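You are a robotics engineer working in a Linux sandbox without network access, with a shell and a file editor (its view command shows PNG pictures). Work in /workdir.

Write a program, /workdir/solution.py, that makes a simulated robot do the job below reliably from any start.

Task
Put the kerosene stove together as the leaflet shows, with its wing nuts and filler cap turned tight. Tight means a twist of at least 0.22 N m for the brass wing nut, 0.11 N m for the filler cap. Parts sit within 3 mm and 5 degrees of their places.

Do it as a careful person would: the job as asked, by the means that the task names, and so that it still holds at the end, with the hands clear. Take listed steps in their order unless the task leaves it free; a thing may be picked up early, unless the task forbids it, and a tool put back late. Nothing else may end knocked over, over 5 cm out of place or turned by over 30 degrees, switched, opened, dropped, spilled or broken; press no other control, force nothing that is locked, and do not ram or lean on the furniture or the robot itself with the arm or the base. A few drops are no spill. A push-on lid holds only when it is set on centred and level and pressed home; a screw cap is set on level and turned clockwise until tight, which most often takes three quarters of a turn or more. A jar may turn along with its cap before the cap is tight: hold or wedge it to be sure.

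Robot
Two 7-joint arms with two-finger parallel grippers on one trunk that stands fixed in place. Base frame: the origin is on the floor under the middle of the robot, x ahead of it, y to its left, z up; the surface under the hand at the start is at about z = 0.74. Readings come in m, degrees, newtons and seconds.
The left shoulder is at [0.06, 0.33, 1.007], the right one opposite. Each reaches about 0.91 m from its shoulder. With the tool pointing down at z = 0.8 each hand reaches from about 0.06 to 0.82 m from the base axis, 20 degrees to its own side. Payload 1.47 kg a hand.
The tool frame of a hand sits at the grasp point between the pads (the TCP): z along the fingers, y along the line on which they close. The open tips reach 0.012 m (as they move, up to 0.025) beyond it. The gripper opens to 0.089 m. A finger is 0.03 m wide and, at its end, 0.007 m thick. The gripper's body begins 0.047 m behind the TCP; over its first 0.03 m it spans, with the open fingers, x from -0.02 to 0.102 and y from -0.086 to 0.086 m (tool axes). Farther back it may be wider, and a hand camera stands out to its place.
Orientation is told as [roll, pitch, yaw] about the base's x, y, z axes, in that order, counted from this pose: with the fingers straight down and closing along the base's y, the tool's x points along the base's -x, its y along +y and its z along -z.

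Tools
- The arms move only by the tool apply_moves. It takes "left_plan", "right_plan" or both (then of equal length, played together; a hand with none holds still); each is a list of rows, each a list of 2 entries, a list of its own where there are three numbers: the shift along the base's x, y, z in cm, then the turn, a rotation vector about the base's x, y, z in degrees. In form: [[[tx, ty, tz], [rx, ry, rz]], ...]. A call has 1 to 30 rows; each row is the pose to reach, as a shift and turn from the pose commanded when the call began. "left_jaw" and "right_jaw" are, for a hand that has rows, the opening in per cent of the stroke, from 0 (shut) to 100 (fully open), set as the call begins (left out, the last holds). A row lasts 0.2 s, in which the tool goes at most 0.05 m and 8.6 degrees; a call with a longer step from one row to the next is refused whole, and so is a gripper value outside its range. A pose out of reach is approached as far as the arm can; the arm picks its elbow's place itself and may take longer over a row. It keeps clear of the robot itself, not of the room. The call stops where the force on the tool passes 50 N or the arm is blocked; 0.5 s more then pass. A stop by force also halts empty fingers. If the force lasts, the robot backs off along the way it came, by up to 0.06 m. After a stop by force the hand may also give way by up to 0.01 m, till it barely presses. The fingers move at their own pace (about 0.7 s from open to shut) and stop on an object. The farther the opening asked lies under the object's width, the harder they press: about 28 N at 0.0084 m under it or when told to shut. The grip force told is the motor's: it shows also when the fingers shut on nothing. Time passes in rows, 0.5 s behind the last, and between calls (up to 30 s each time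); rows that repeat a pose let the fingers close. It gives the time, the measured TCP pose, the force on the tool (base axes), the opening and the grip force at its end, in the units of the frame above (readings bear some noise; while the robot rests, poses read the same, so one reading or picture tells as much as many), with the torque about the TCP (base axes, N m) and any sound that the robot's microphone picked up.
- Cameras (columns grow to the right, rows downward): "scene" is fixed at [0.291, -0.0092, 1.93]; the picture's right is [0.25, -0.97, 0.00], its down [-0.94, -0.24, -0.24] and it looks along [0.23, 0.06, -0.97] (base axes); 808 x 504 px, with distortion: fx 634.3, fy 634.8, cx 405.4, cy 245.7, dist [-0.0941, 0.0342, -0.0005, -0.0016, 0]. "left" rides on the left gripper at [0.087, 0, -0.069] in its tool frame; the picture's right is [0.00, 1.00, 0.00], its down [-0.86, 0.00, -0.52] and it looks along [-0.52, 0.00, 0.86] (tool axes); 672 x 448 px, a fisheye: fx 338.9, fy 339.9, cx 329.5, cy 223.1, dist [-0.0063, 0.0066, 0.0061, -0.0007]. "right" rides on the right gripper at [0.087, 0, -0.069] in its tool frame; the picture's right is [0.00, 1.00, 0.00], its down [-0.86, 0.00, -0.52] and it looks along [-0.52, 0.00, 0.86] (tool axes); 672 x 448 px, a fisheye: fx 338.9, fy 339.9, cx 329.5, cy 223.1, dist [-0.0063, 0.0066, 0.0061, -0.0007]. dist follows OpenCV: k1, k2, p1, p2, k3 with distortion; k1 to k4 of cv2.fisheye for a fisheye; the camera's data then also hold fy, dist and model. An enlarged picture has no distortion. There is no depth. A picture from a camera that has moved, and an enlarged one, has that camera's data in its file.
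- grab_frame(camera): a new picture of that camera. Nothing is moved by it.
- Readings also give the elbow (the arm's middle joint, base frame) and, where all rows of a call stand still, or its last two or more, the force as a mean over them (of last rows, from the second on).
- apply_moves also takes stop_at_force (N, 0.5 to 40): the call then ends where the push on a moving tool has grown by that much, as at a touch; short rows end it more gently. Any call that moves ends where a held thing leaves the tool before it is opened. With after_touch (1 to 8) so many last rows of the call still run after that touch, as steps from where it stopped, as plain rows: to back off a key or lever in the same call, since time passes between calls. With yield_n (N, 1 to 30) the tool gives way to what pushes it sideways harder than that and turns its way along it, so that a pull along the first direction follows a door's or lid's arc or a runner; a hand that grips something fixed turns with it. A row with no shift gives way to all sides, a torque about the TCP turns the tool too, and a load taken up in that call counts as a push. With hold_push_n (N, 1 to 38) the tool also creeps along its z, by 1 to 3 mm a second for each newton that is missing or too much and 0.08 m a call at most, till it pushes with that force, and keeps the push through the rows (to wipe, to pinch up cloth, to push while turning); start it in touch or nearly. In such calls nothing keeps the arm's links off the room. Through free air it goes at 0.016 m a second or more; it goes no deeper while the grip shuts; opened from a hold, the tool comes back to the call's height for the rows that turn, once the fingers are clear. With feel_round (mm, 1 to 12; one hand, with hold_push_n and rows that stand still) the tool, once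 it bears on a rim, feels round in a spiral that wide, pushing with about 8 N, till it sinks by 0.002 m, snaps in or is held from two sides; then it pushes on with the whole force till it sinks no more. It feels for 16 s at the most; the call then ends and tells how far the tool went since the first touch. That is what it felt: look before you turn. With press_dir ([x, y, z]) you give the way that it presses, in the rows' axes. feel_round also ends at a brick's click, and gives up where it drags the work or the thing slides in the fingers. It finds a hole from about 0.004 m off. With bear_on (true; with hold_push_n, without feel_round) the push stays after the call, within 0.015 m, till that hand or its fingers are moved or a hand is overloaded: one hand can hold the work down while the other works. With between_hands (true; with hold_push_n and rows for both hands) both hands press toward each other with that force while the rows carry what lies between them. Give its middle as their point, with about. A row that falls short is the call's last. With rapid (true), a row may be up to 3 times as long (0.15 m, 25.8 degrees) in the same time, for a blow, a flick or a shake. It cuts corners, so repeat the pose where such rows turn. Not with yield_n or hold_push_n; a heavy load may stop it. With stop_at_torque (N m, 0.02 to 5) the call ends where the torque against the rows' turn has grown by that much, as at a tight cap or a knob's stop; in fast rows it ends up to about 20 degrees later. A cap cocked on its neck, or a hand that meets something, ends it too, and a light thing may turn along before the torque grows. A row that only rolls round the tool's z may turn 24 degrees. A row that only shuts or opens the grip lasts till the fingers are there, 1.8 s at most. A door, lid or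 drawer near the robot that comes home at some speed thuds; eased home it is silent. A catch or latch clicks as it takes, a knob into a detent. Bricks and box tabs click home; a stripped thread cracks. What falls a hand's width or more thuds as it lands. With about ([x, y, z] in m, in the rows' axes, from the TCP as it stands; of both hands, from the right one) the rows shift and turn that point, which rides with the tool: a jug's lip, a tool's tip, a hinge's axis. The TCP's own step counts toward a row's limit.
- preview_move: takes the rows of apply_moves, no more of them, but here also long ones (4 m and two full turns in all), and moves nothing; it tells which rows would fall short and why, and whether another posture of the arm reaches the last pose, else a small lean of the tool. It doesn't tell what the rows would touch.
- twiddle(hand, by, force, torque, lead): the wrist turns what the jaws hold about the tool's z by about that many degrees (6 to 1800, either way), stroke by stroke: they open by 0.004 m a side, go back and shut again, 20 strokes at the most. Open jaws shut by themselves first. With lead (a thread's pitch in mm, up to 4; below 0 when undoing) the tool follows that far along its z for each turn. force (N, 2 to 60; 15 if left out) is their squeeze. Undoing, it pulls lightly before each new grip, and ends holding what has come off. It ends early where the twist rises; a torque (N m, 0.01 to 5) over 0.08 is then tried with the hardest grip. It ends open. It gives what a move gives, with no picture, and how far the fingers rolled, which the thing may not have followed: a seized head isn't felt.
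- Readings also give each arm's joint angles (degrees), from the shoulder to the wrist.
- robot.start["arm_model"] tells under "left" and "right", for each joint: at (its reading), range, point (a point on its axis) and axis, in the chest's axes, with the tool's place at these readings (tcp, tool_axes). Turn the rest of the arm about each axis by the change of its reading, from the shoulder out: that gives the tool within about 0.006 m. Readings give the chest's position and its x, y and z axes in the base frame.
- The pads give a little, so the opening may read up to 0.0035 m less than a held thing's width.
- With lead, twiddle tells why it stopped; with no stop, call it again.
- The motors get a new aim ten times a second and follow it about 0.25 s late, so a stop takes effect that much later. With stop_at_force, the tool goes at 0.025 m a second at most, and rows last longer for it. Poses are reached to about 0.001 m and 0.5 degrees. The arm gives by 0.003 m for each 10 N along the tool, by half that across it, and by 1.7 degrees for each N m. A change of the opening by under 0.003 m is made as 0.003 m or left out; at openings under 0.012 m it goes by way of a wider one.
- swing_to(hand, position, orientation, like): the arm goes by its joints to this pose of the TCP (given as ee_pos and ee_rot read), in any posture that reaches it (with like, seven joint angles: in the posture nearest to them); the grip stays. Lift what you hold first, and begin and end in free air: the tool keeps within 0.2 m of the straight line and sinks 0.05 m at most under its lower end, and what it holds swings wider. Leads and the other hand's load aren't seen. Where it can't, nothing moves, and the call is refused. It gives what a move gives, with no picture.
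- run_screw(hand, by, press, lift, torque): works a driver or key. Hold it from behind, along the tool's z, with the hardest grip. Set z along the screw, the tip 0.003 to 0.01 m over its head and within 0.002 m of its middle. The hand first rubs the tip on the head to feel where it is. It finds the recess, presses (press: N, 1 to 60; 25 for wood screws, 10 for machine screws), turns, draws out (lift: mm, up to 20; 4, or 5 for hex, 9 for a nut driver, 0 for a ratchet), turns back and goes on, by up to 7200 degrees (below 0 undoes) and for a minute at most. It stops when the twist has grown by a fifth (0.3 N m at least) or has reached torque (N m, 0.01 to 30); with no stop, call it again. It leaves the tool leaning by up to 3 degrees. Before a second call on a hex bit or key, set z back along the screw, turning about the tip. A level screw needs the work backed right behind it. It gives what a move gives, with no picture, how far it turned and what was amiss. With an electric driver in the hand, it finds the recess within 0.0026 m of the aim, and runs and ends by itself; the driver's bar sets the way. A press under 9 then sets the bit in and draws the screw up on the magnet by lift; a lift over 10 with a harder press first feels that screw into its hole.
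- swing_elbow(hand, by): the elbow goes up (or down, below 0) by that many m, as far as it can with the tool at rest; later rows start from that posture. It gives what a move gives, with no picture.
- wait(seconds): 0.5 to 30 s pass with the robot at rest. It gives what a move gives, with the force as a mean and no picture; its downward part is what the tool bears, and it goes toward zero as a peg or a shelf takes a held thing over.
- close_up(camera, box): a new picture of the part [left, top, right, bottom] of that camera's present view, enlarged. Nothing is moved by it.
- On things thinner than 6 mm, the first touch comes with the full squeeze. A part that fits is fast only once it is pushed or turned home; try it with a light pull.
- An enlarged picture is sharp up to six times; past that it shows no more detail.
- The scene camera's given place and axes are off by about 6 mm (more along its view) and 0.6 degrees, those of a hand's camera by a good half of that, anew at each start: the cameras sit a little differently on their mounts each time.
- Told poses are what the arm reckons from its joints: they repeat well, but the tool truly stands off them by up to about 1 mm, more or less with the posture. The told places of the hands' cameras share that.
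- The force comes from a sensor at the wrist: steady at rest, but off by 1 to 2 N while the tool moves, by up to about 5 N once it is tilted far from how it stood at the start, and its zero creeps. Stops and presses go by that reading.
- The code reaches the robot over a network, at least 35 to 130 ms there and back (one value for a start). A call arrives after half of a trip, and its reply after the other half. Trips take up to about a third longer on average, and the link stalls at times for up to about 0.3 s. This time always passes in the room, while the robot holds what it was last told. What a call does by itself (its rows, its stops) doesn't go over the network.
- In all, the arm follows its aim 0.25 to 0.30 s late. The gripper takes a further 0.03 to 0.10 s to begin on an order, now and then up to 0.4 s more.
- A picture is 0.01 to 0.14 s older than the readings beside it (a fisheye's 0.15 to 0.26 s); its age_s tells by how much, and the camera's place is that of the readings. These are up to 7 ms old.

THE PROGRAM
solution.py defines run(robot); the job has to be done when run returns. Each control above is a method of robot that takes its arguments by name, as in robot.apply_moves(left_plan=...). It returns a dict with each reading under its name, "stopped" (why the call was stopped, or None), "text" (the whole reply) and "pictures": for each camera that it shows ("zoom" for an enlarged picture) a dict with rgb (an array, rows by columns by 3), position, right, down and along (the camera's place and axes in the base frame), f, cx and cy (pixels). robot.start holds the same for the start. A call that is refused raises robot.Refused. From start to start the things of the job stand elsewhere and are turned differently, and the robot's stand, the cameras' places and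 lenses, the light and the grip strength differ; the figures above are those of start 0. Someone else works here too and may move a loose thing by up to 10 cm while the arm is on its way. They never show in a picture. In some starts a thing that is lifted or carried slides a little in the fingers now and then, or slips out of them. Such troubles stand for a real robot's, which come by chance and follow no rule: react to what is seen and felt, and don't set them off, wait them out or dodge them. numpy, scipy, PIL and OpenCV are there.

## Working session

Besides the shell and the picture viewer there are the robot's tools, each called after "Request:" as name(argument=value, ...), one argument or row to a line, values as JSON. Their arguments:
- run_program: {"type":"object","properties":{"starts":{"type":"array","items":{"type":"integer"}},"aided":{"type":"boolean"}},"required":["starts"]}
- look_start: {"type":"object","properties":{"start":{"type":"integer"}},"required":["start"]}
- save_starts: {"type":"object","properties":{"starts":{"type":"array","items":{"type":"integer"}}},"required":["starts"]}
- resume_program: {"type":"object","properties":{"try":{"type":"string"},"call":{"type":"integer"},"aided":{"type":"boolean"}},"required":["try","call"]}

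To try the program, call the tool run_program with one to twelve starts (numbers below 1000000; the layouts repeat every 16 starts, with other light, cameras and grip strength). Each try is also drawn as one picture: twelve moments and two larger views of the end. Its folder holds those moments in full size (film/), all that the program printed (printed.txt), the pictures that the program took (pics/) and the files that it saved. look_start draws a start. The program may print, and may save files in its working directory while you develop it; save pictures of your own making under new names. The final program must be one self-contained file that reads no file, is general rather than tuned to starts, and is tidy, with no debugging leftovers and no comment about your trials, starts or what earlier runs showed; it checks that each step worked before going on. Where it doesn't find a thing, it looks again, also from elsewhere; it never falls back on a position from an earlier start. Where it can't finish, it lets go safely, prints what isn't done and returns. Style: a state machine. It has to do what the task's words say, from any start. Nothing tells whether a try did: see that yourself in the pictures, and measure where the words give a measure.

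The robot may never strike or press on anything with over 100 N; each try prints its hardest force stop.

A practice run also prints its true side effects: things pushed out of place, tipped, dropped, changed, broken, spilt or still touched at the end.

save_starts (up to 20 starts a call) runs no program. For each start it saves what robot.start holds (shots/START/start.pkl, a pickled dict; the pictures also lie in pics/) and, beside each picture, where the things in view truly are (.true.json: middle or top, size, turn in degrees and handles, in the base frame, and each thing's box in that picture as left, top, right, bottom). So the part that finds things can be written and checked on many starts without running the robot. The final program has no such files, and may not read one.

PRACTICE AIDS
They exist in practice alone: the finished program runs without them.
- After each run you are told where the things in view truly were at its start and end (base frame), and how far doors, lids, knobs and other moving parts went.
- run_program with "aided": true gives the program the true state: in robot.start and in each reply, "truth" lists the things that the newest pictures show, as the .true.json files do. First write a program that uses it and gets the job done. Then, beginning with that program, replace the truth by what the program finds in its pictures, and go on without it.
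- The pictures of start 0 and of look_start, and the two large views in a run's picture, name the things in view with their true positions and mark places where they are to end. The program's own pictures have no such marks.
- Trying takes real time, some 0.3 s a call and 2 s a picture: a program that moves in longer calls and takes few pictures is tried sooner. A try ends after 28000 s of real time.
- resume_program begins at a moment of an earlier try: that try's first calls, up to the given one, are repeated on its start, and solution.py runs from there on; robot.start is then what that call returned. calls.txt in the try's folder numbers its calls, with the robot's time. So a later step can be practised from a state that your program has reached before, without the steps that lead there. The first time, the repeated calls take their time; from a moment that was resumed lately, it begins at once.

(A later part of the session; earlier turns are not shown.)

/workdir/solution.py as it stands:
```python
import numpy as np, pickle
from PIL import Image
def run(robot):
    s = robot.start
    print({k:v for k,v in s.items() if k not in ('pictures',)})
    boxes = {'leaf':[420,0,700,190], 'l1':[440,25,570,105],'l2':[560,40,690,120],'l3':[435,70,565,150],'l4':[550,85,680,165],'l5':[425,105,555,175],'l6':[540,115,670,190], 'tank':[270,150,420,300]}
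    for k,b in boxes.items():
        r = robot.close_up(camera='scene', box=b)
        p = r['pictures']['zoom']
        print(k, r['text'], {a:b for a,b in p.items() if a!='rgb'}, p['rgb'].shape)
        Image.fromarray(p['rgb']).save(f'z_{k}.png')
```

View /workdir/v/lay0.png

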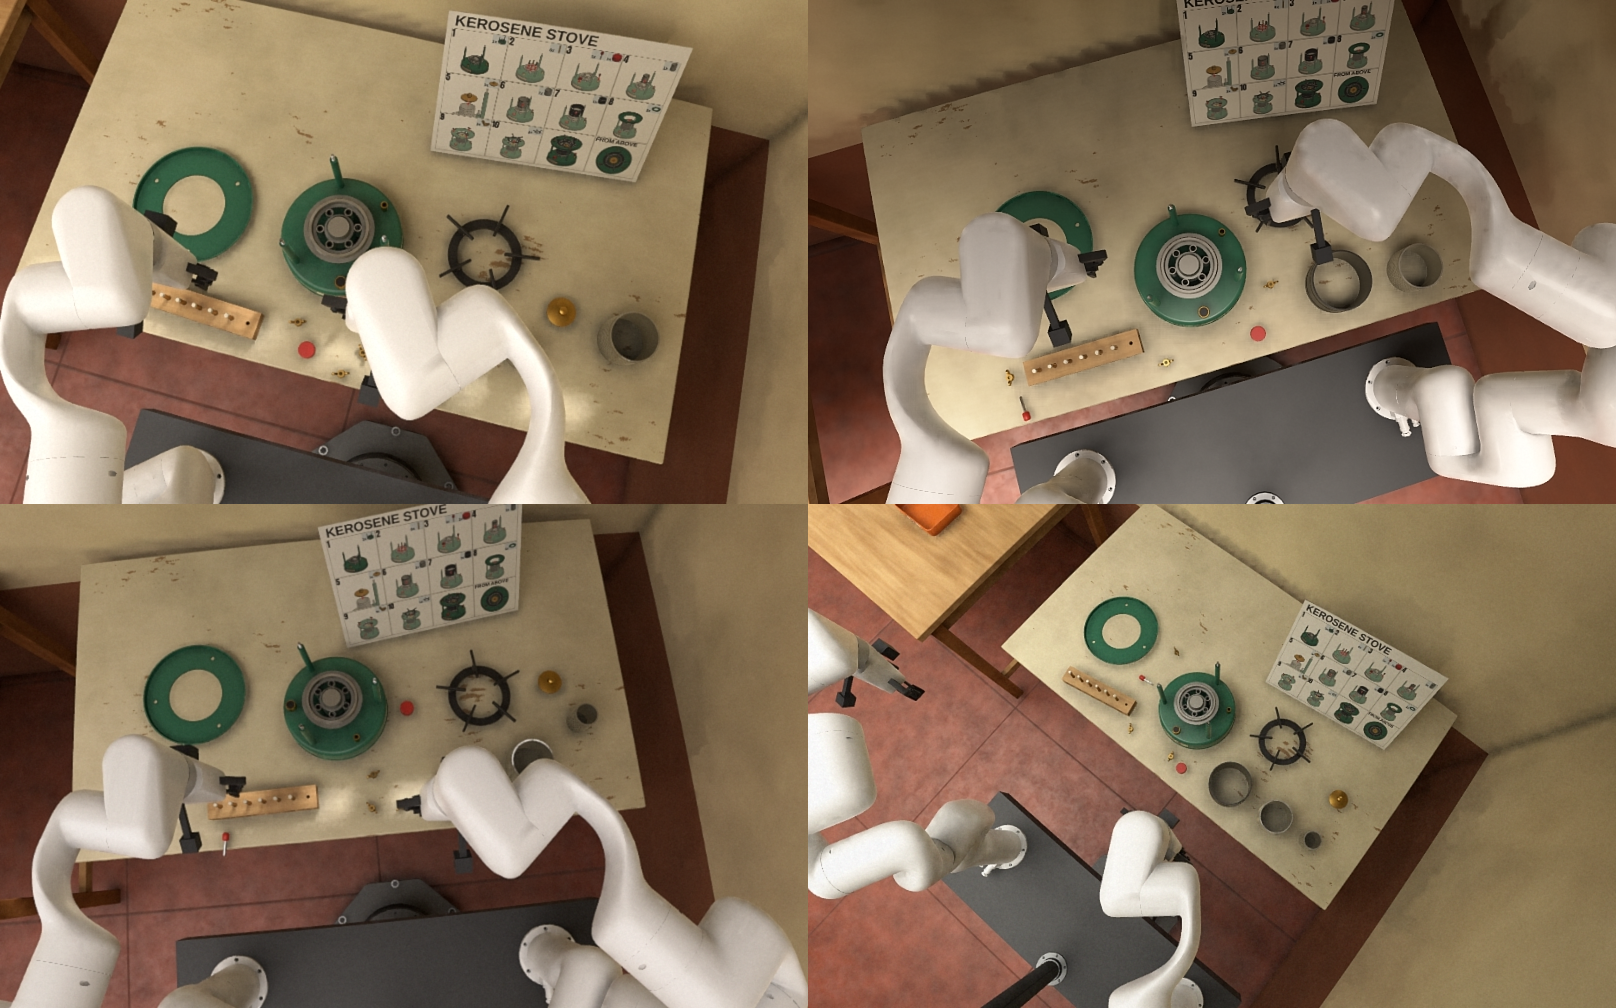

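View /workdir/v/lay1.png

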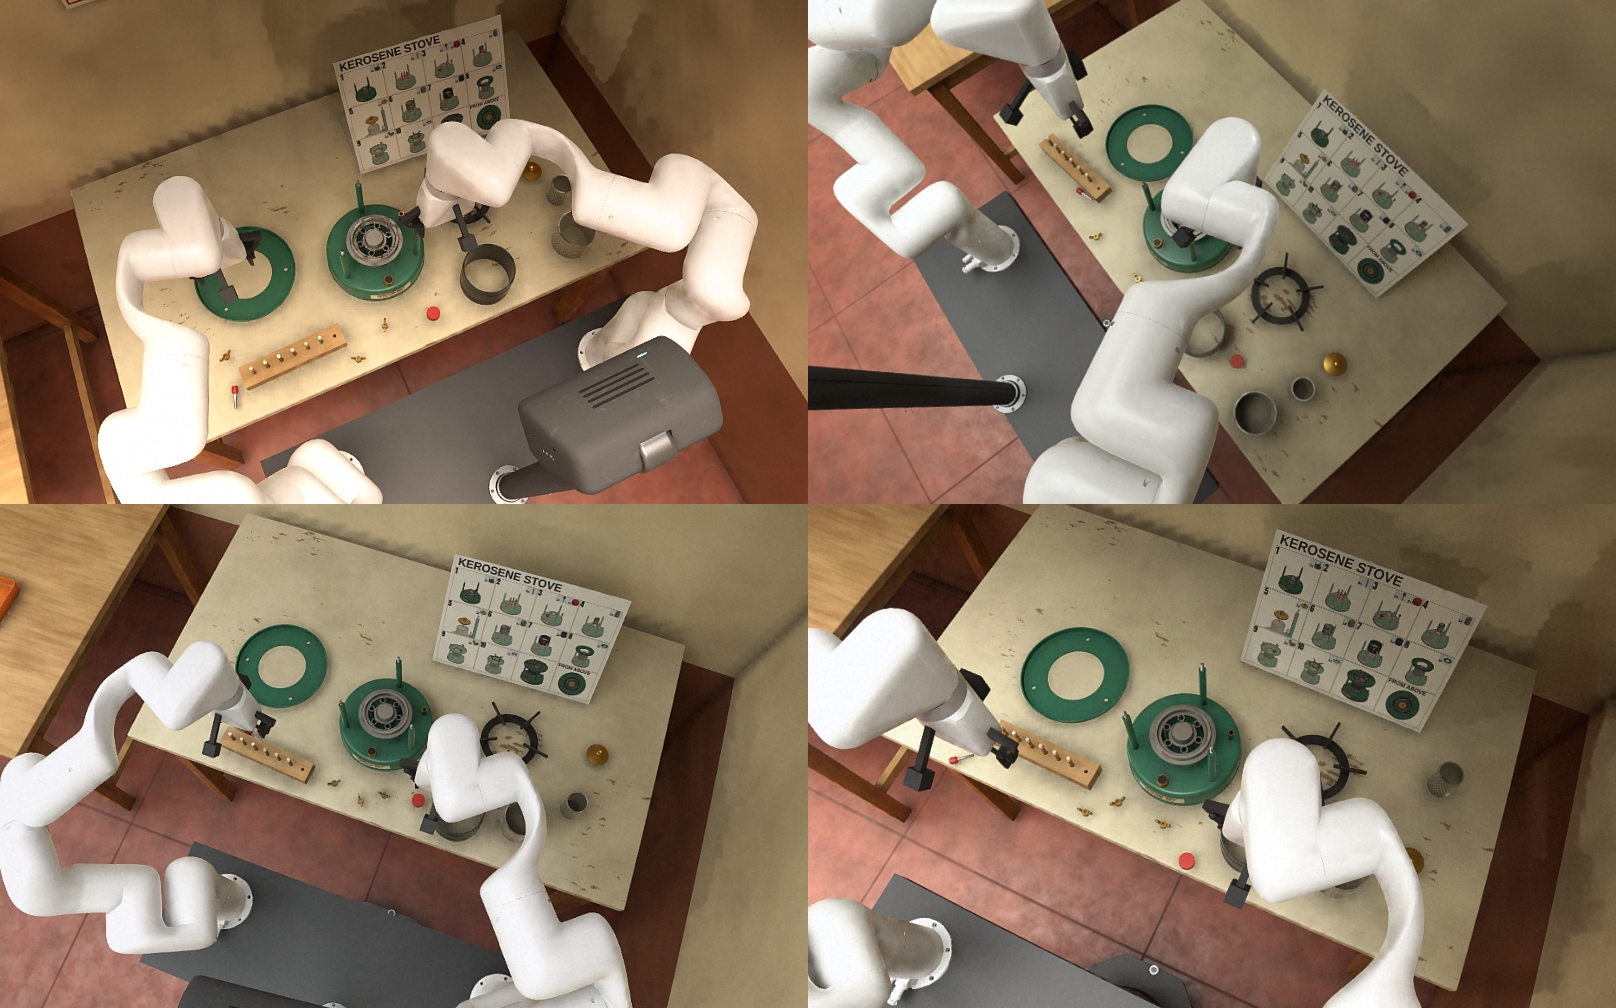

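View /workdir/v/lay2.png

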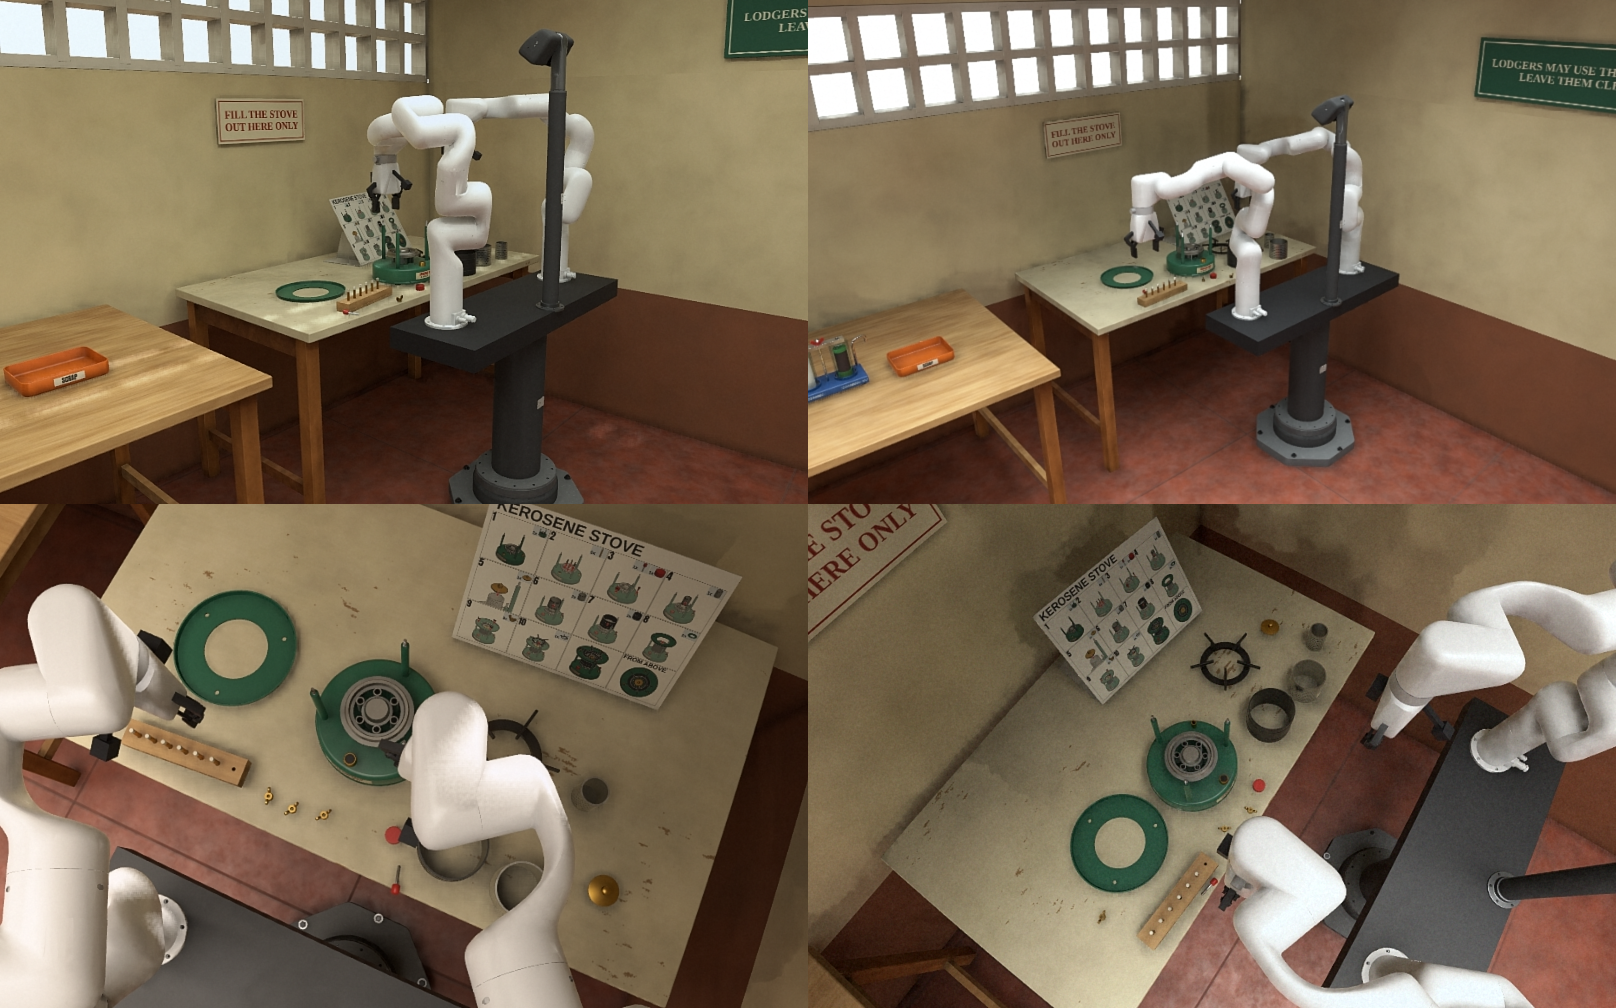

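View /workdir/v/lay3.png

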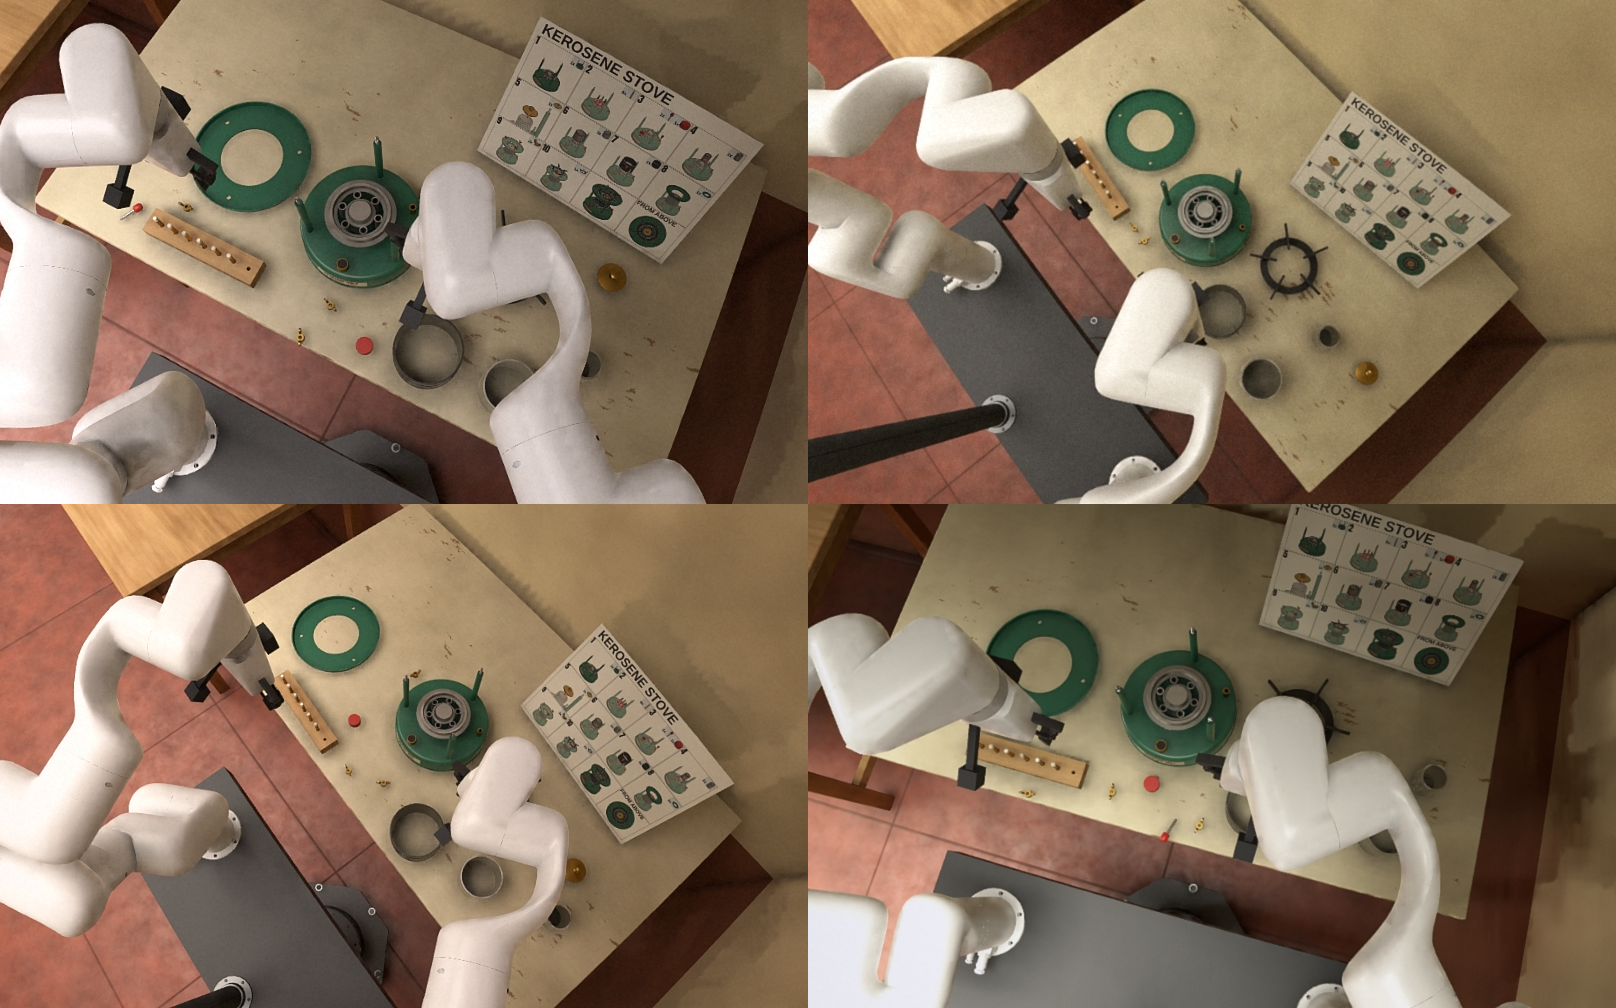

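```bash
cd /workdir; cat > dev/xlib.py <<'EOF'
import numpy as np, math, cv2, pickle, json
from scipy.spatial.transform import Rotation as Rot
R0=np.diag([-1.,1,-1])
CAMP=np.array([0.087,0,-0.069])
def rpy2R(r): return Rot.from_euler('xyz',r,degrees=True).as_matrix()@R0
def R2rpy(R): return Rot.from_matrix(R@R0.T).as_euler('xyz',degrees=True)
def rv(v): return Rot.from_rotvec(np.radians(v)).as_matrix()
def tool(yaw,pitch=0,roll=0): return rv([0,0,yaw])@rv([0,pitch,0])@rv([roll,0,0])@R0
class X:
    def __init__(s,robot):
        s.r=robot; s.last=robot.start; s.n=0
    def pose(s,h): return np.array(s.last[h+'_ee_pos']), rpy2R(s.last[h+'_ee_rot'])
    def show(s,tag,h):
        l=s.last
        print(tag,'t',l['time'],l[h+'_ee_pos'],l[h+'_ee_rot'],'F',l[h+'_ft_force'],'T',l[h+'_wrist_torque'],'w',l[h+'_width'],l[h+'_grip_force'],'q',l[h+'_joint angles'],'STOP' if l['stopped'] else '',l['stopped'] or '')
    def move(s,h,p=None,R=None,jaw=None,step=0.04,astep=8,hold=0,tag='mv',**kw):
        p0,Ra=s.pose(h)
        p=p0 if p is None else np.array(p,float); R=Ra if R is None else R
        d=p-p0; w=Rot.from_matrix(R@Ra.T).as_rotvec(degrees=True)
        n=max(1,int(math.ceil(max(np.linalg.norm(d)/step,np.linalg.norm(w)/astep))))
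        n=min(n,30-hold)
        rows=[[(d*100*(i+1)/n).tolist(),(w*(i+1)/n).tolist()] for i in range(n)]
        rows+=[rows[-1]]*hold
        a={h+'_plan':rows}
        if jaw is not None: a[h+'_jaw']=jaw
        s.last=s.r.apply_moves(**a,**kw); s.show(tag,h); return s.last
    def rel(s,h,d=(0,0,0),w=(0,0,0),n=1,jaw=None,hold=0,tag='rel',**kw):
        d=np.array(d,float);w=np.array(w,float)
        rows=[[(d*100*(i+1)/n).tolist(),(w*(i+1)/n).tolist()] for i in range(n)]
        rows+=[rows[-1]]*hold
        a={h+'_plan':rows}
        if jaw is not None: a[h+'_jaw']=jaw
        s.last=s.r.apply_moves(**a,**kw); s.show(tag,h); return s.last
    def look(s,h,target,dist,yaw,tilt,**kw):
        # camera axis leans by tilt from the vertical
        R=tool(yaw,31.2-tilt); a=R@np.array([-0.5175,0,0.8557])
        c=np.array(target)-dist*a
        return s.move(h,c-R@CAMP,R,hold=1,**kw)
    def grab(s,h):
        r=s.r.grab_frame(camera=h); s.pic=r['pictures'][h]; return s.pic
    def zoom_at(s,h,P,half):
        p=s.pic; d=np.array(P)-p['position']; x,y,z=d@p['right'],d@p['down'],d@p['along']
        r=math.hypot(x,y); th=math.atan2(r,z); u=p['cx']+p['f']*th*x/r; v=p['cy']+p['f']*th*y/r
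        b=[int(u-half*1.5),int(v-half),int(u+half*1.5),int(v+half)]
        b=[max(0,b[0]),max(0,b[1]),min(672,b[2]),min(448,b[3])]
        r=s.r.close_up(camera=h,box=b); z=r['pictures']['zoom']
        print('zoom',b,r['text'],{k:v for k,v in z.items() if k!='rgb'},z['rgb'].shape)
        return z
EOF
cat > dev/e1.py <<'EOF'
def run(robot):
    x=X(robot)
    r=x.move('right',[0.35,-0.3,1.1],tool(0))
    print(r['text']); print(r.keys(), r['pictures'].keys())
    T=np.array([0.564,0.18,0.82])
    x.move('left',[0.45,0.3,1.1],tool(0))
    for yaw,tilt,dist in [(0,0,0.30),(0,31,0.30),(-60,31,0.3),(60,31,0.3),(0,60,0.35),(-45,65,0.35)]:
        x.look('left',T,dist,yaw,tilt)
        x.grab('left')
        x.zoom_at('left',T,150)
        x.zoom_at('left',T,70)
EOF
cat dev/xlib.py dev/e1.py > solution.py
```

```text
(no output)
```

Request:
run_program(
  starts=[0],
  aided=true,
)

```text
start 0: the program ran to its end; ended at 19 s after 26 calls; force stops 0; side effects: none; picture: runs/003_start0/film.png
truly, at the start (base frame, m): stove tank middle [0.564, 0.18, 0.845], turned -74.0 degrees; stove wick middle [0.374, 0.5, 0.778], turned -93.0 degrees; stove wick middle [0.372, 0.468, 0.778], turned -93.0 degrees; stove wick middle [0.371, 0.436, 0.778], turned -93.0 degrees; stove wick middle [0.369, 0.404, 0.778], turned -93.0 degrees; stove wick middle [0.368, 0.372, 0.778], turned -93.0 degrees; stove wick middle [0.366, 0.34, 0.778], turned -93.0 degrees; fuel dipstick middle [0.347, 0.596, 0.746], turned -128.0 degrees; narrow flame sleeve middle [0.434, -0.197, 0.774], turned -118.0 degrees; flame spreader middle [0.531, -0.257, 0.754], turned 176.0 degrees; wide flame sleeve middle [0.505, -0.381, 0.779], turned 106.0 degrees; stove chimney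 middle [0.384, -0.048, 0.782], turned -88.0 degrees; stove top plate middle [0.565, 0.492, 0.746], turned 102.0 degrees; pan ring middle [0.605, -0.1, 0.76], turned -84.0 degrees; brass wing nut middle [0.392, 0.222, 0.749], turned -74.0 degrees; brass wing nut middle [0.366, 0.089, 0.749], turned -141.0 degrees
truly, at the end (base frame, m): stove tank middle [0.564, 0.18, 0.845], turned -74.0 degrees; stove wick middle [0.374, 0.5, 0.778], turned -93.0 degrees; stove wick middle [0.372, 0.468, 0.778], turned -93.0 degrees; stove wick middle [0.371, 0.436, 0.778], turned -93.0 degrees; stove wick middle [0.369, 0.404, 0.778], turned -93.0 degrees; stove wick middle [0.368, 0.372, 0.778], turned -93.0 degrees; stove wick middle [0.366, 0.34, 0.778], turned -93.0 degrees; fuel dipstick middle [0.347, 0.596, 0.746], turned -128.0 degrees; narrow flame sleeve middle [0.434, -0.197, 0.774], turned -118.0 degrees; flame spreader middle [0.531, -0.257, 0.754], turned 176.0 degrees; wide flame sleeve middle [0.505, -0.381, 0.779], turned 106.0 degrees; stove chimney middle [0.384, -0.048, 0.782], turned -88.0 degrees; stove top plate middle [0.565, 0.492, 0.746], turned 102.0 degrees; pan ring middle [0.605, -0.1, 0.76], turned -84.0 degrees; brass wing nut middle [0.392, 0.222, 0.749], turned -74.0 degrees; brass wing nut middle [0.366, 0.089, 0.749], turned -141.0 degrees
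 'along': array([ 0.2591, -0.4457, -0.8568]), 'f': 1033.1, 'cx': 337.7, 'cy': 339.6, 'age_s': 0.221} (672, 672, 3)
mv t 14.3 [0.5287, 0.1568, 1.0057] [0.3, 0.2, 23.5] F [0.2, 0.0, -0.2] T [0.01, 0.02, 0.01] w 0.089 0.1 q [-109.7, -92.1, 50.2, 97.7, 85.9, 129.9, 175.3]  
zoom [112, 47, 562, 347] 1.12 times; it has an f, cx and cy of its own {'position': array([0.4497, 0.1221, 1.0758]), 'right': array([-0.399 ,  0.917 ,  0.0043]), 'down': array([0.7876, 0.3402, 0.5139]), 'along': array([ 0.4697,  0.2085, -0.8578]), 'f': 380.6, 'cx': 320.0, 'cy': 380.9, 'age_s': 0.214} (672, 672, 3)
zoom [232, 127, 442, 267] 3.01 times; it has an f, cx and cy of its own {'position': array([0.4497, 0.1221, 1.0757]), 'right': array([-0.3989,  0.917 ,  0.0042]), 'down': array([0.7877, 0.3403, 0.5137]), 'along': array([ 0.4696,  0.2083, -0.858 ]), 'f': 1018.4, 'cx': 310.2, 'cy': 421.2, 'age_s': 0.201} (672, 672, 3)
mv t 16.3 [0.3981, 0.1766, 0.982] [-0.9, -23.7, 4.2] F [-0.2, 0.2, -0.4] T [0.0, -0.05, -0.02] w 0.089 0.0 q [-75.4, -115.1, 45.5, 145.1, 82.6, 115.3, 153.5]  
zoom [98, 73, 548, 373] 1.16 times; it has an f, cx and cy of its own {'position': array([0.2913, 0.1694, 1.0111]), 'right': array([-0.0689,  0.9975, -0.0142]), 'down': array([0.5738, 0.0513, 0.8175]), 'along': array([ 0.8161,  0.0483, -0.5758]), 'f': 393.8, 'cx': 349.5, 'cy': 336.1, 'age_s': 0.2} (672, 672, 3)
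zoom [218, 153, 428, 293] 3.05 times; it has an f, cx and cy of its own {'position': array([0.2913, 0.1694, 1.0111]), 'right': array([-0.0693,  0.9975, -0.0142]), 'down': array([0.5741, 0.0515, 0.8172]), 'along': array([ 0.8159,  0.0486, -0.5762]), 'f': 1033.1, 'cx': 358.0, 'cy': 336.3, 'age_s': 0.22} (672, 672, 3)
mv t 18.9 [0.4187, 0.3251, 0.959] [0.0, -33.7, -44.7] F [-0.5, 0.1, -0.5] T [-0.02, -0.09, 0.04] w 0.089 0.0 q [-94.7, -78.1, 53.4, 151.5, 83.7, 109.3, 70.2]  
zoom [103, 72, 553, 372] 1.16 times; it has an f, cx and cy of its own {'position': array([0.3393, 0.4031, 0.9691]), 'right': array([7.033e-01, 7.109e-01, 1.000e-04]), 'down': array([ 0.3021, -0.2989,  0.9052]), 'along': array([ 0.6435, -0.6366, -0.4249]), 'f': 393.7, 'cx': 338.9, 'cy': 337.8, 'age_s': 0.199} (672, 672, 3)
zoom [223, 152, 433, 292] 3.05 times; it has an f, cx and cy of its own {'position': array([0.3392, 0.4031, 0.9691]), 'right': array([ 0.7032,  0.711 , -0.    ]), 'down': array([ 0.3021, -0.2988,  0.9053]), 'along': array([ 0.6436, -0.6366, -0.4248]), 'f': 1033.1, 'cx': 341.0, 'cy': 339.6, 'age_s': 0.22} (672, 672, 3)
```

```bash
cd /workdir; head -c 5000 runs/003_start0/printed.txt; ls runs/003_start0/pics; cat runs/003_start0/calls.txt | cut -c1-200 | head -12
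cat > dev/mont.py <<'EOF'
import sys, numpy as np
from PIL import Image, ImageDraw
def mont(files,out,cols=3,w=None):
    ims=[Image.open(f).convert('RGB') if isinstance(f,str) else Image.fromarray(f) for f in files]
    if w: ims=[i.resize((w,int(i.height*w/i.width)),Image.LANCZOS) for i in ims]
    W=max(i.width for i in ims);H=max(i.height for i in ims)
    rows=(len(ims)+cols-1)//cols
    o=Image.new('RGB',(W*min(cols,len(ims)),H*rows))
    for k,i in enumerate(ims):
        if isinstance(files[k],str): ImageDraw.Draw(i).text((3,3),files[k].split('/')[-1],fill=(255,255,0))
        o.paste(i,((k%cols)*W,(k//cols)*H))
    o.save(out)
if __name__=='__main__':
    mont(sys.argv[4:],sys.argv[1],int(sys.argv[2]),int(sys.argv[3]))
EOF
python3 dev/mont.py v/a.png 3 0 $(ls runs/003_start0/pics/*zoom.png | awk 'NR%2==0')
```

```text
mv t 2.6 [0.349, -0.2999, 1.0996] [0.0, 0.0, 0.1] F [-0.1, 0.0, 0.0] T [0.0, -0.01, -0.01] w 0.089 0.0 q [30.5, -38.0, -16.1, 126.7, -9.9, 90.2, -162.5]  
time: 2.6
left_ee_pos: [0.3932, 0.3611, 1.0424]
left_ee_rot: [0.0, 0.0, 0.0]
left_ft_force: [-0.5, 0.0, -0.2]
left_wrist_torque: [0.0, -0.07, -0.01]
left_width: 0.089
left_grip_force: 0.1
left_joint angles: [-40.2, -32.5, 27.0, 130.6, 14.4, 79.3, 160.3]
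left_elbow: [-0.015, 0.2359, 1.2791]
right_ee_pos: [0.349, -0.2999, 1.0996]
right_ee_rot: [0.0, 0.0, 0.1]
right_ft_force: [-0.1, 0.0, 0.0]
right_wrist_torque: [0.0, -0.01, -0.01]
right_width: 0.089
right_grip_force: 0.0
right_joint angles: [30.5, -38.0, -16.1, 126.7, -9.9, 90.2, -162.5]
right_elbow: [-0.054, -0.4142, 1.2692]
right joints allow a turn about the tool's z of: [360.0, -90.0]
chest position: [0.0001, 0.0001, 1.007]
chest axes: [[1.0, -0.0001, 0.0], [0.0001, 1.0, 0.0], [0.0, 0.0, 1.0]]
dict_keys(['stopped', 'text', 'time', 'left_ee_pos', 'left_ee_rot', 'left_ft_force', 'left_wrist_torque', 'left_width', 'left_grip_force', 'left_joint angles', 'left_elbow', 'right_ee_pos', 'right_ee_rot', 'right_ft_force', 'right_wrist_torque', 'right_width', 'right_grip_force', 'right_joint angles', 'right_elbow', "right joints allow a turn about the tool's z of", 'chest position', 'chest axes', 'truth', 'pictures']) dict_keys([])
mv t 3.9 [0.4503, 0.3003, 1.1001] [0.1, 0.1, 0.0] F [0.0, 0.2, 0.0] T [-0.03, 0.0, 0.0] w 0.089 0.1 q [-40.9, -21.4, 36.3, 111.6, 12.5, 86.1, 172.6]  
mv t 6.0 [0.5822, 0.1953, 1.0267] [-0.2, 27.1, -0.2] F [-0.1, 0.1, -0.1] T [-0.04, 0.02, 0.02] w 0.089 0.1 q [-148.3, -58.9, 106.3, 35.2, 57.0, 133.5, 175.3]  
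zoom [88, 78, 538, 378] 1.15 times; it has an f, cx and cy of its own {'position': array([0.5369, 0.1954, 1.128 ]), 'right': array([-1.0e-04,  1.0e+00, -3.4e-03]), 'down': array([9.974e-01, 2.000e-04, 7.230e-02]), 'along': array([ 0.0723, -0.0034, -0.9974]), 'f': 390.2, 'cx': 370.4, 'cy': 327.0, 'age_s': 0.211} (672, 672, 3)
zoom [208, 158, 418, 298] 3.03 times; it has an f, cx and cy of its own {'position': array([0.5369, 0.1954, 1.128 ]), 'right': array([-2.0e-04,  1.0e+00, -3.3e-03]), 'down': array([9.973e-01, 4.000e-04, 7.250e-02]), 'along': array([ 0.0725, -0.0033, -0.9973]), 'f': 1028.1, 'cx': 392.1, 'cy': 319.5, 'age_s': 0.208} (672, 672, 3)
mv t 8.0 [0.4964, 0.1801, 1.0087] [0.0, 0.1, 0.1] F [-0.3, 0.2, -0.5] T [-0.01, -0.04, 0.01] w 0.089 0.0 q [-87.6, -63.0, 68.6, 108.2, 57.3, 99.7, 156.3]  
zoom [104, 71, 554, 371] 1.16 times; it has an f, cx and cy of its own {'position': array([0.4101, 0.1797, 1.0785]), 'right': array([-2.8e-03,  1.0e+00,  6.0e-04]), 'down': array([0.8565, 0.0021, 0.5162]), 'along': array([ 0.5162,  0.002 , -0.8565]), 'f': 393.1, 'cx': 336.9, 'cy': 339.4, 'age_s': 0.224} (672, 672, 3)
zoom [224, 151, 434, 291] 3.05 times; it has an f, cx and cy of its own {'position': array([0.4102, 0.1798, 1.0785]), 'right': array([-3.e-03,  1.e+00,  7.e-04]), 'down': array([0.8567, 0.0022, 0.5159]), 'along': array([ 0.5159,  0.0021, -0.8567]), 'f': 1032.4, 'cx': 337.5, 'cy': 342.8, 'age_s': 0.221} (672, 672, 3)
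mv t 10.8 [0.5303, 0.2389, 1.0076] [-0.1, 0.1, -59.9] F [-0.1, 0.1, -0.1] T [-0.01, -0.02, -0.01] w 0.089 0.0 q [-93.7, -49.0, 77.1, 105.9, 47.2, 89.1, 96.1]  
zoom [104, 72, 554, 372] 1.16 times; it has an f, cx and cy of its own {'position': array([0.4869, 0.3134, 1.0777]), 'right': array([ 8.643e-01,  5.030e-01, -6.000e-04]), 'down': array([ 0.4313, -0.7404,  0.5156]), 'along': array([ 0.2589, -0.4459, -0.8568]), 'f': 393.7, 'cx': 336.8, 'cy': 337.8, 'age_s': 0.224} (672, 672, 3)
zoom [224, 152, 434, 292] 3.05 times; it has an f, cx and cy of its own {'position': array([0.4869, 0.3134, 1.0777]), 'right': array([ 8.641e-01,  5.033e-01, -5.000e-04]), 'down': array([ 0.4315, -0.7403,  0.5156]), 'along': array([ 0.2591, -0.4457, -0.8568]), 'f': 1033.1, 'cx': 337.7, 'cy': 339.6, 'age_s': 0.221} (672, 672, 3)
mv t 14.3 [0.5287, 0.1568, 1.0057] [0.3, 0.2, 23.5] F [0.2, 0.0, -0.2] T [0.01, 0.02, 0.01] w 0.089 0.1 q [-109.7, -92.1, 50.2, 97.7, 85.9, 129.9, 175.3]  
zoom [112, 47, 562, 347] 1.12 times; it has an f, cx and cy of its own {'position': array([0.4497, 0.1221, 1.0758]), 'right': array([-0.399 ,  0.917 ,  0.0043]), 'down': array([0.7876, 0.3402, 0.5139]), 'along': array([ 0.4697,  0.2085, -0.8578]), 'f': 380.6, 'cx': 320.0, 'cy': 380.9, 'age_s': 0.214} (672, 672, 3)
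zoom [232, 127, 442, 267] 3.01 times; it has an f, cx and cy of its own {'position': array([0.4497, 0.1221, 1.0757]), 'right': array([-0.3989,  0.917 ,  0.0042]), 'down': array([0.7877, 0.3403, 0.5137]), 'along': array([ 0.4696,  0.2083, -0.858 ]), 'f': 1018.4, 'cx': 310.2, 'cy': 421.2, 'age_s': 0.201} (672, 672, 3)
mv t 16.3 [0.3981, 0.1766, 0.982] [-0.9, -23.7, 4.2] F [-0.2, 0.2, -0.4] T [0.0, -0.05, -0.02] w 0.089 0.0 q [-75.4, -115.1, 45.5, 145.1, 82.6, 115.3, 153.5]  
zoom [98, 73, 548, 373] 1.16 times; it has an f, cx and cy of its own {'position': array([0.2913, 0.1694, 1.0111]), 'right'000_left.json
000_left.png
000_right.json
000_right.png
000_scene.json
000_scene.png
005_left.json
005_left.png
006_zoom.json
006_zoom.png
007_zoom.json
007_zoom.png
009_left.json
009_left.png
010_zoom.json
010_zoom.png
011_zoom.json
011_zoom.png
013_left.json
013_left.png
014_zoom.json
014_zoom.png
016_zoom.json
016_zoom.png
018_left.json
018_left.png
019_zoom.json
019_zoom.png
020_zoom.json
020_zoom.png
023_left.json
023_left.png
024_zoom.json
024_zoom.png
025_zoom.json
025_zoom.png
027_left.json
027_left.png
028_zoom.json
028_zoom.png
029_zoom.json
029_zoom.png
1 2.6 s apply_moves
2 3.9 s apply_moves
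3 6.0 s apply_moves
4 6.0 s grab_frame
5 6.2 s close_up
6 6.3 s close_up
7 8.0 s apply_moves
8 8.1 s grab_frame
9 8.2 s close_up
10 8.4 s close_up
11 10.8 s apply_moves
12 10.9 s grab_frame
```

View /workdir/v/a.png

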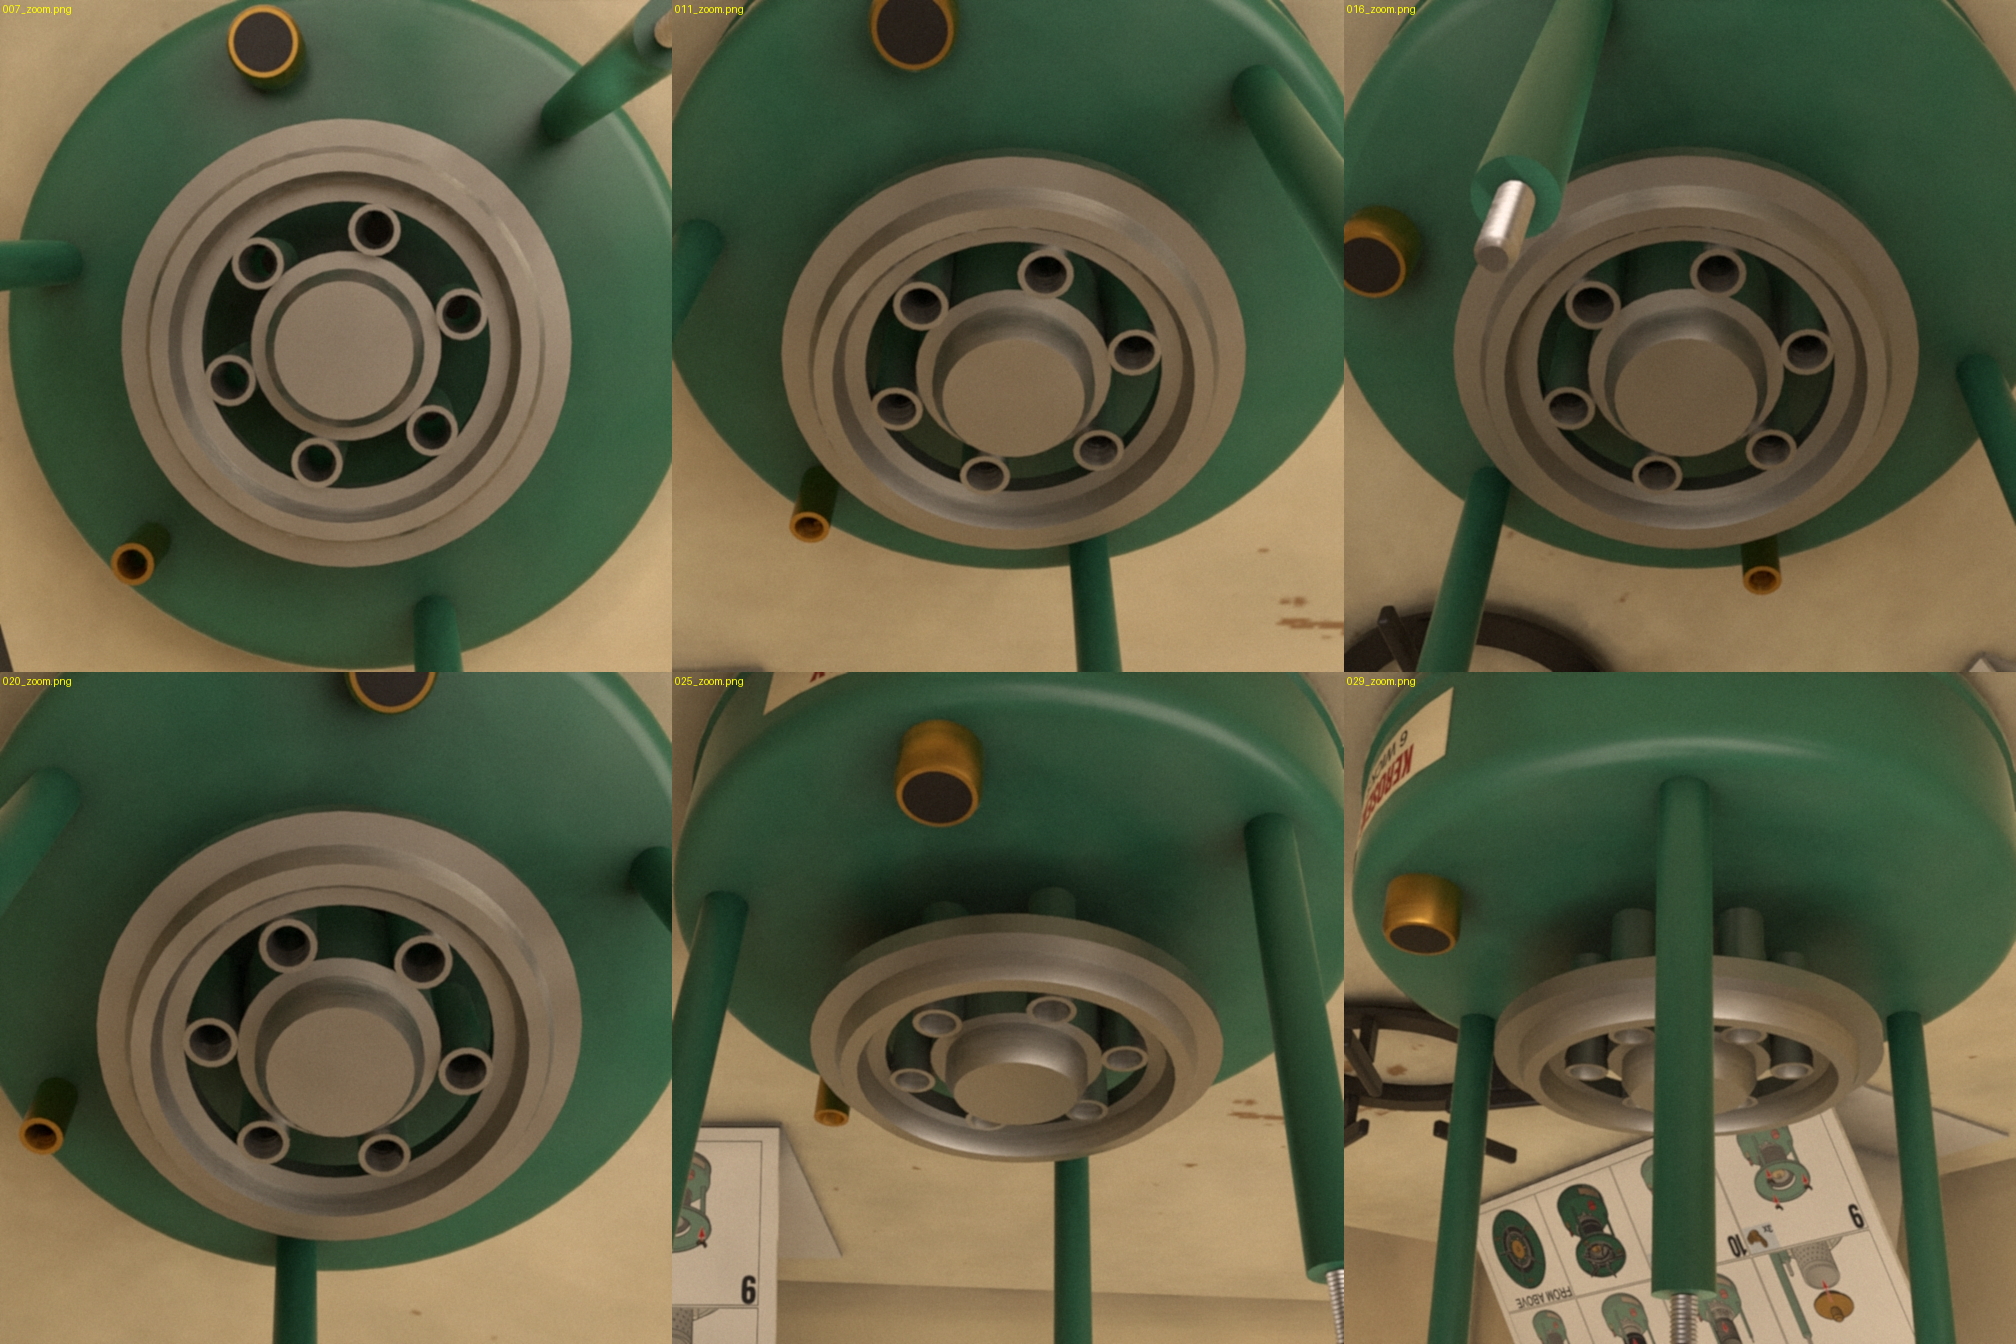

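```bash
cd /workdir; cat > dev/e2.py <<'EOF'
def run(robot):
    x=X(robot)
    x.move('right',[0.35,-0.3,1.1],tool(30))
    def shots(h,name,T,views):
        for k,(yaw,tilt,dist,half) in enumerate(views):
            x.look(h,T,dist,yaw,tilt,astep=8.5)
            x.grab(h)
            z=x.zoom_at(h,T,half)
            pickle.dump(z,open(f'{name}{k}.pkl','wb'))
    x.move('left',[0.45,0.4,1.05],tool(-60))
    shots('left','rack',[0.37,0.40,0.78],[(-60,10,0.25,110),(-100,31,0.22,110),(-170,55,0.22,120)])
    shots('left','wick',[0.366,0.34,0.78],[(-170,60,0.2,55)])
    shots('left','dip',[0.347,0.596,0.746],[(-150,55,0.2,45),(-100,10,0.2,45),(-40,45,0.2,45)])
    x.move('left',[0.5,0.5,1.0],tool(-60))
    shots('left','plate',[0.565,0.492,0.746],[(-60,10,0.35,100),(-60,55,0.3,100)])
    x.move('left',[0.4,0.3,1.0],tool(-60))
    shots('left','nut',[0.392,0.222,0.749],[(-60,10,0.2,40),(-30,55,0.2,40),(-80,55,0.2,40)])
    shots('left','cap',[0.325,0.19,0.749],[(-80,55,0.2,40),(-80,10,0.2,40)])
    x.move('left',[0.35,0.4,1.1],tool(-60))
    x.move('right',[0.45,-0.3,1.1],tool(60))
    shots('right','narrow',[0.434,-0.197,0.774],[(60,10,0.25,50),(60,55,0.25,50)])
    shots('right','spreader',[0.531,-0.257,0.754],[(60,10,0.25,40),(110,60,0.25,40)])
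    shots('right','wide',[0.505,-0.381,0.779],[(60,10,0.25,70),(60,55,0.25,70)])
    x.move('right',[0.45,-0.2,1.1],tool(60))
    shots('right','chim',[0.384,-0.048,0.782],[(70,10,0.28,70),(70,55,0.28,70)])
    shots('right','ring',[0.605,-0.1,0.76],[(70,10,0.33,80),(70,55,0.33,80)])
EOF
cat dev/xlib.py dev/e2.py > solution.py; sed -i "s/^        print('zoom'.*$//" dev/xlib.py; cat dev/xlib.py dev/e2.py > solution.py
```

```text
(no output)
```

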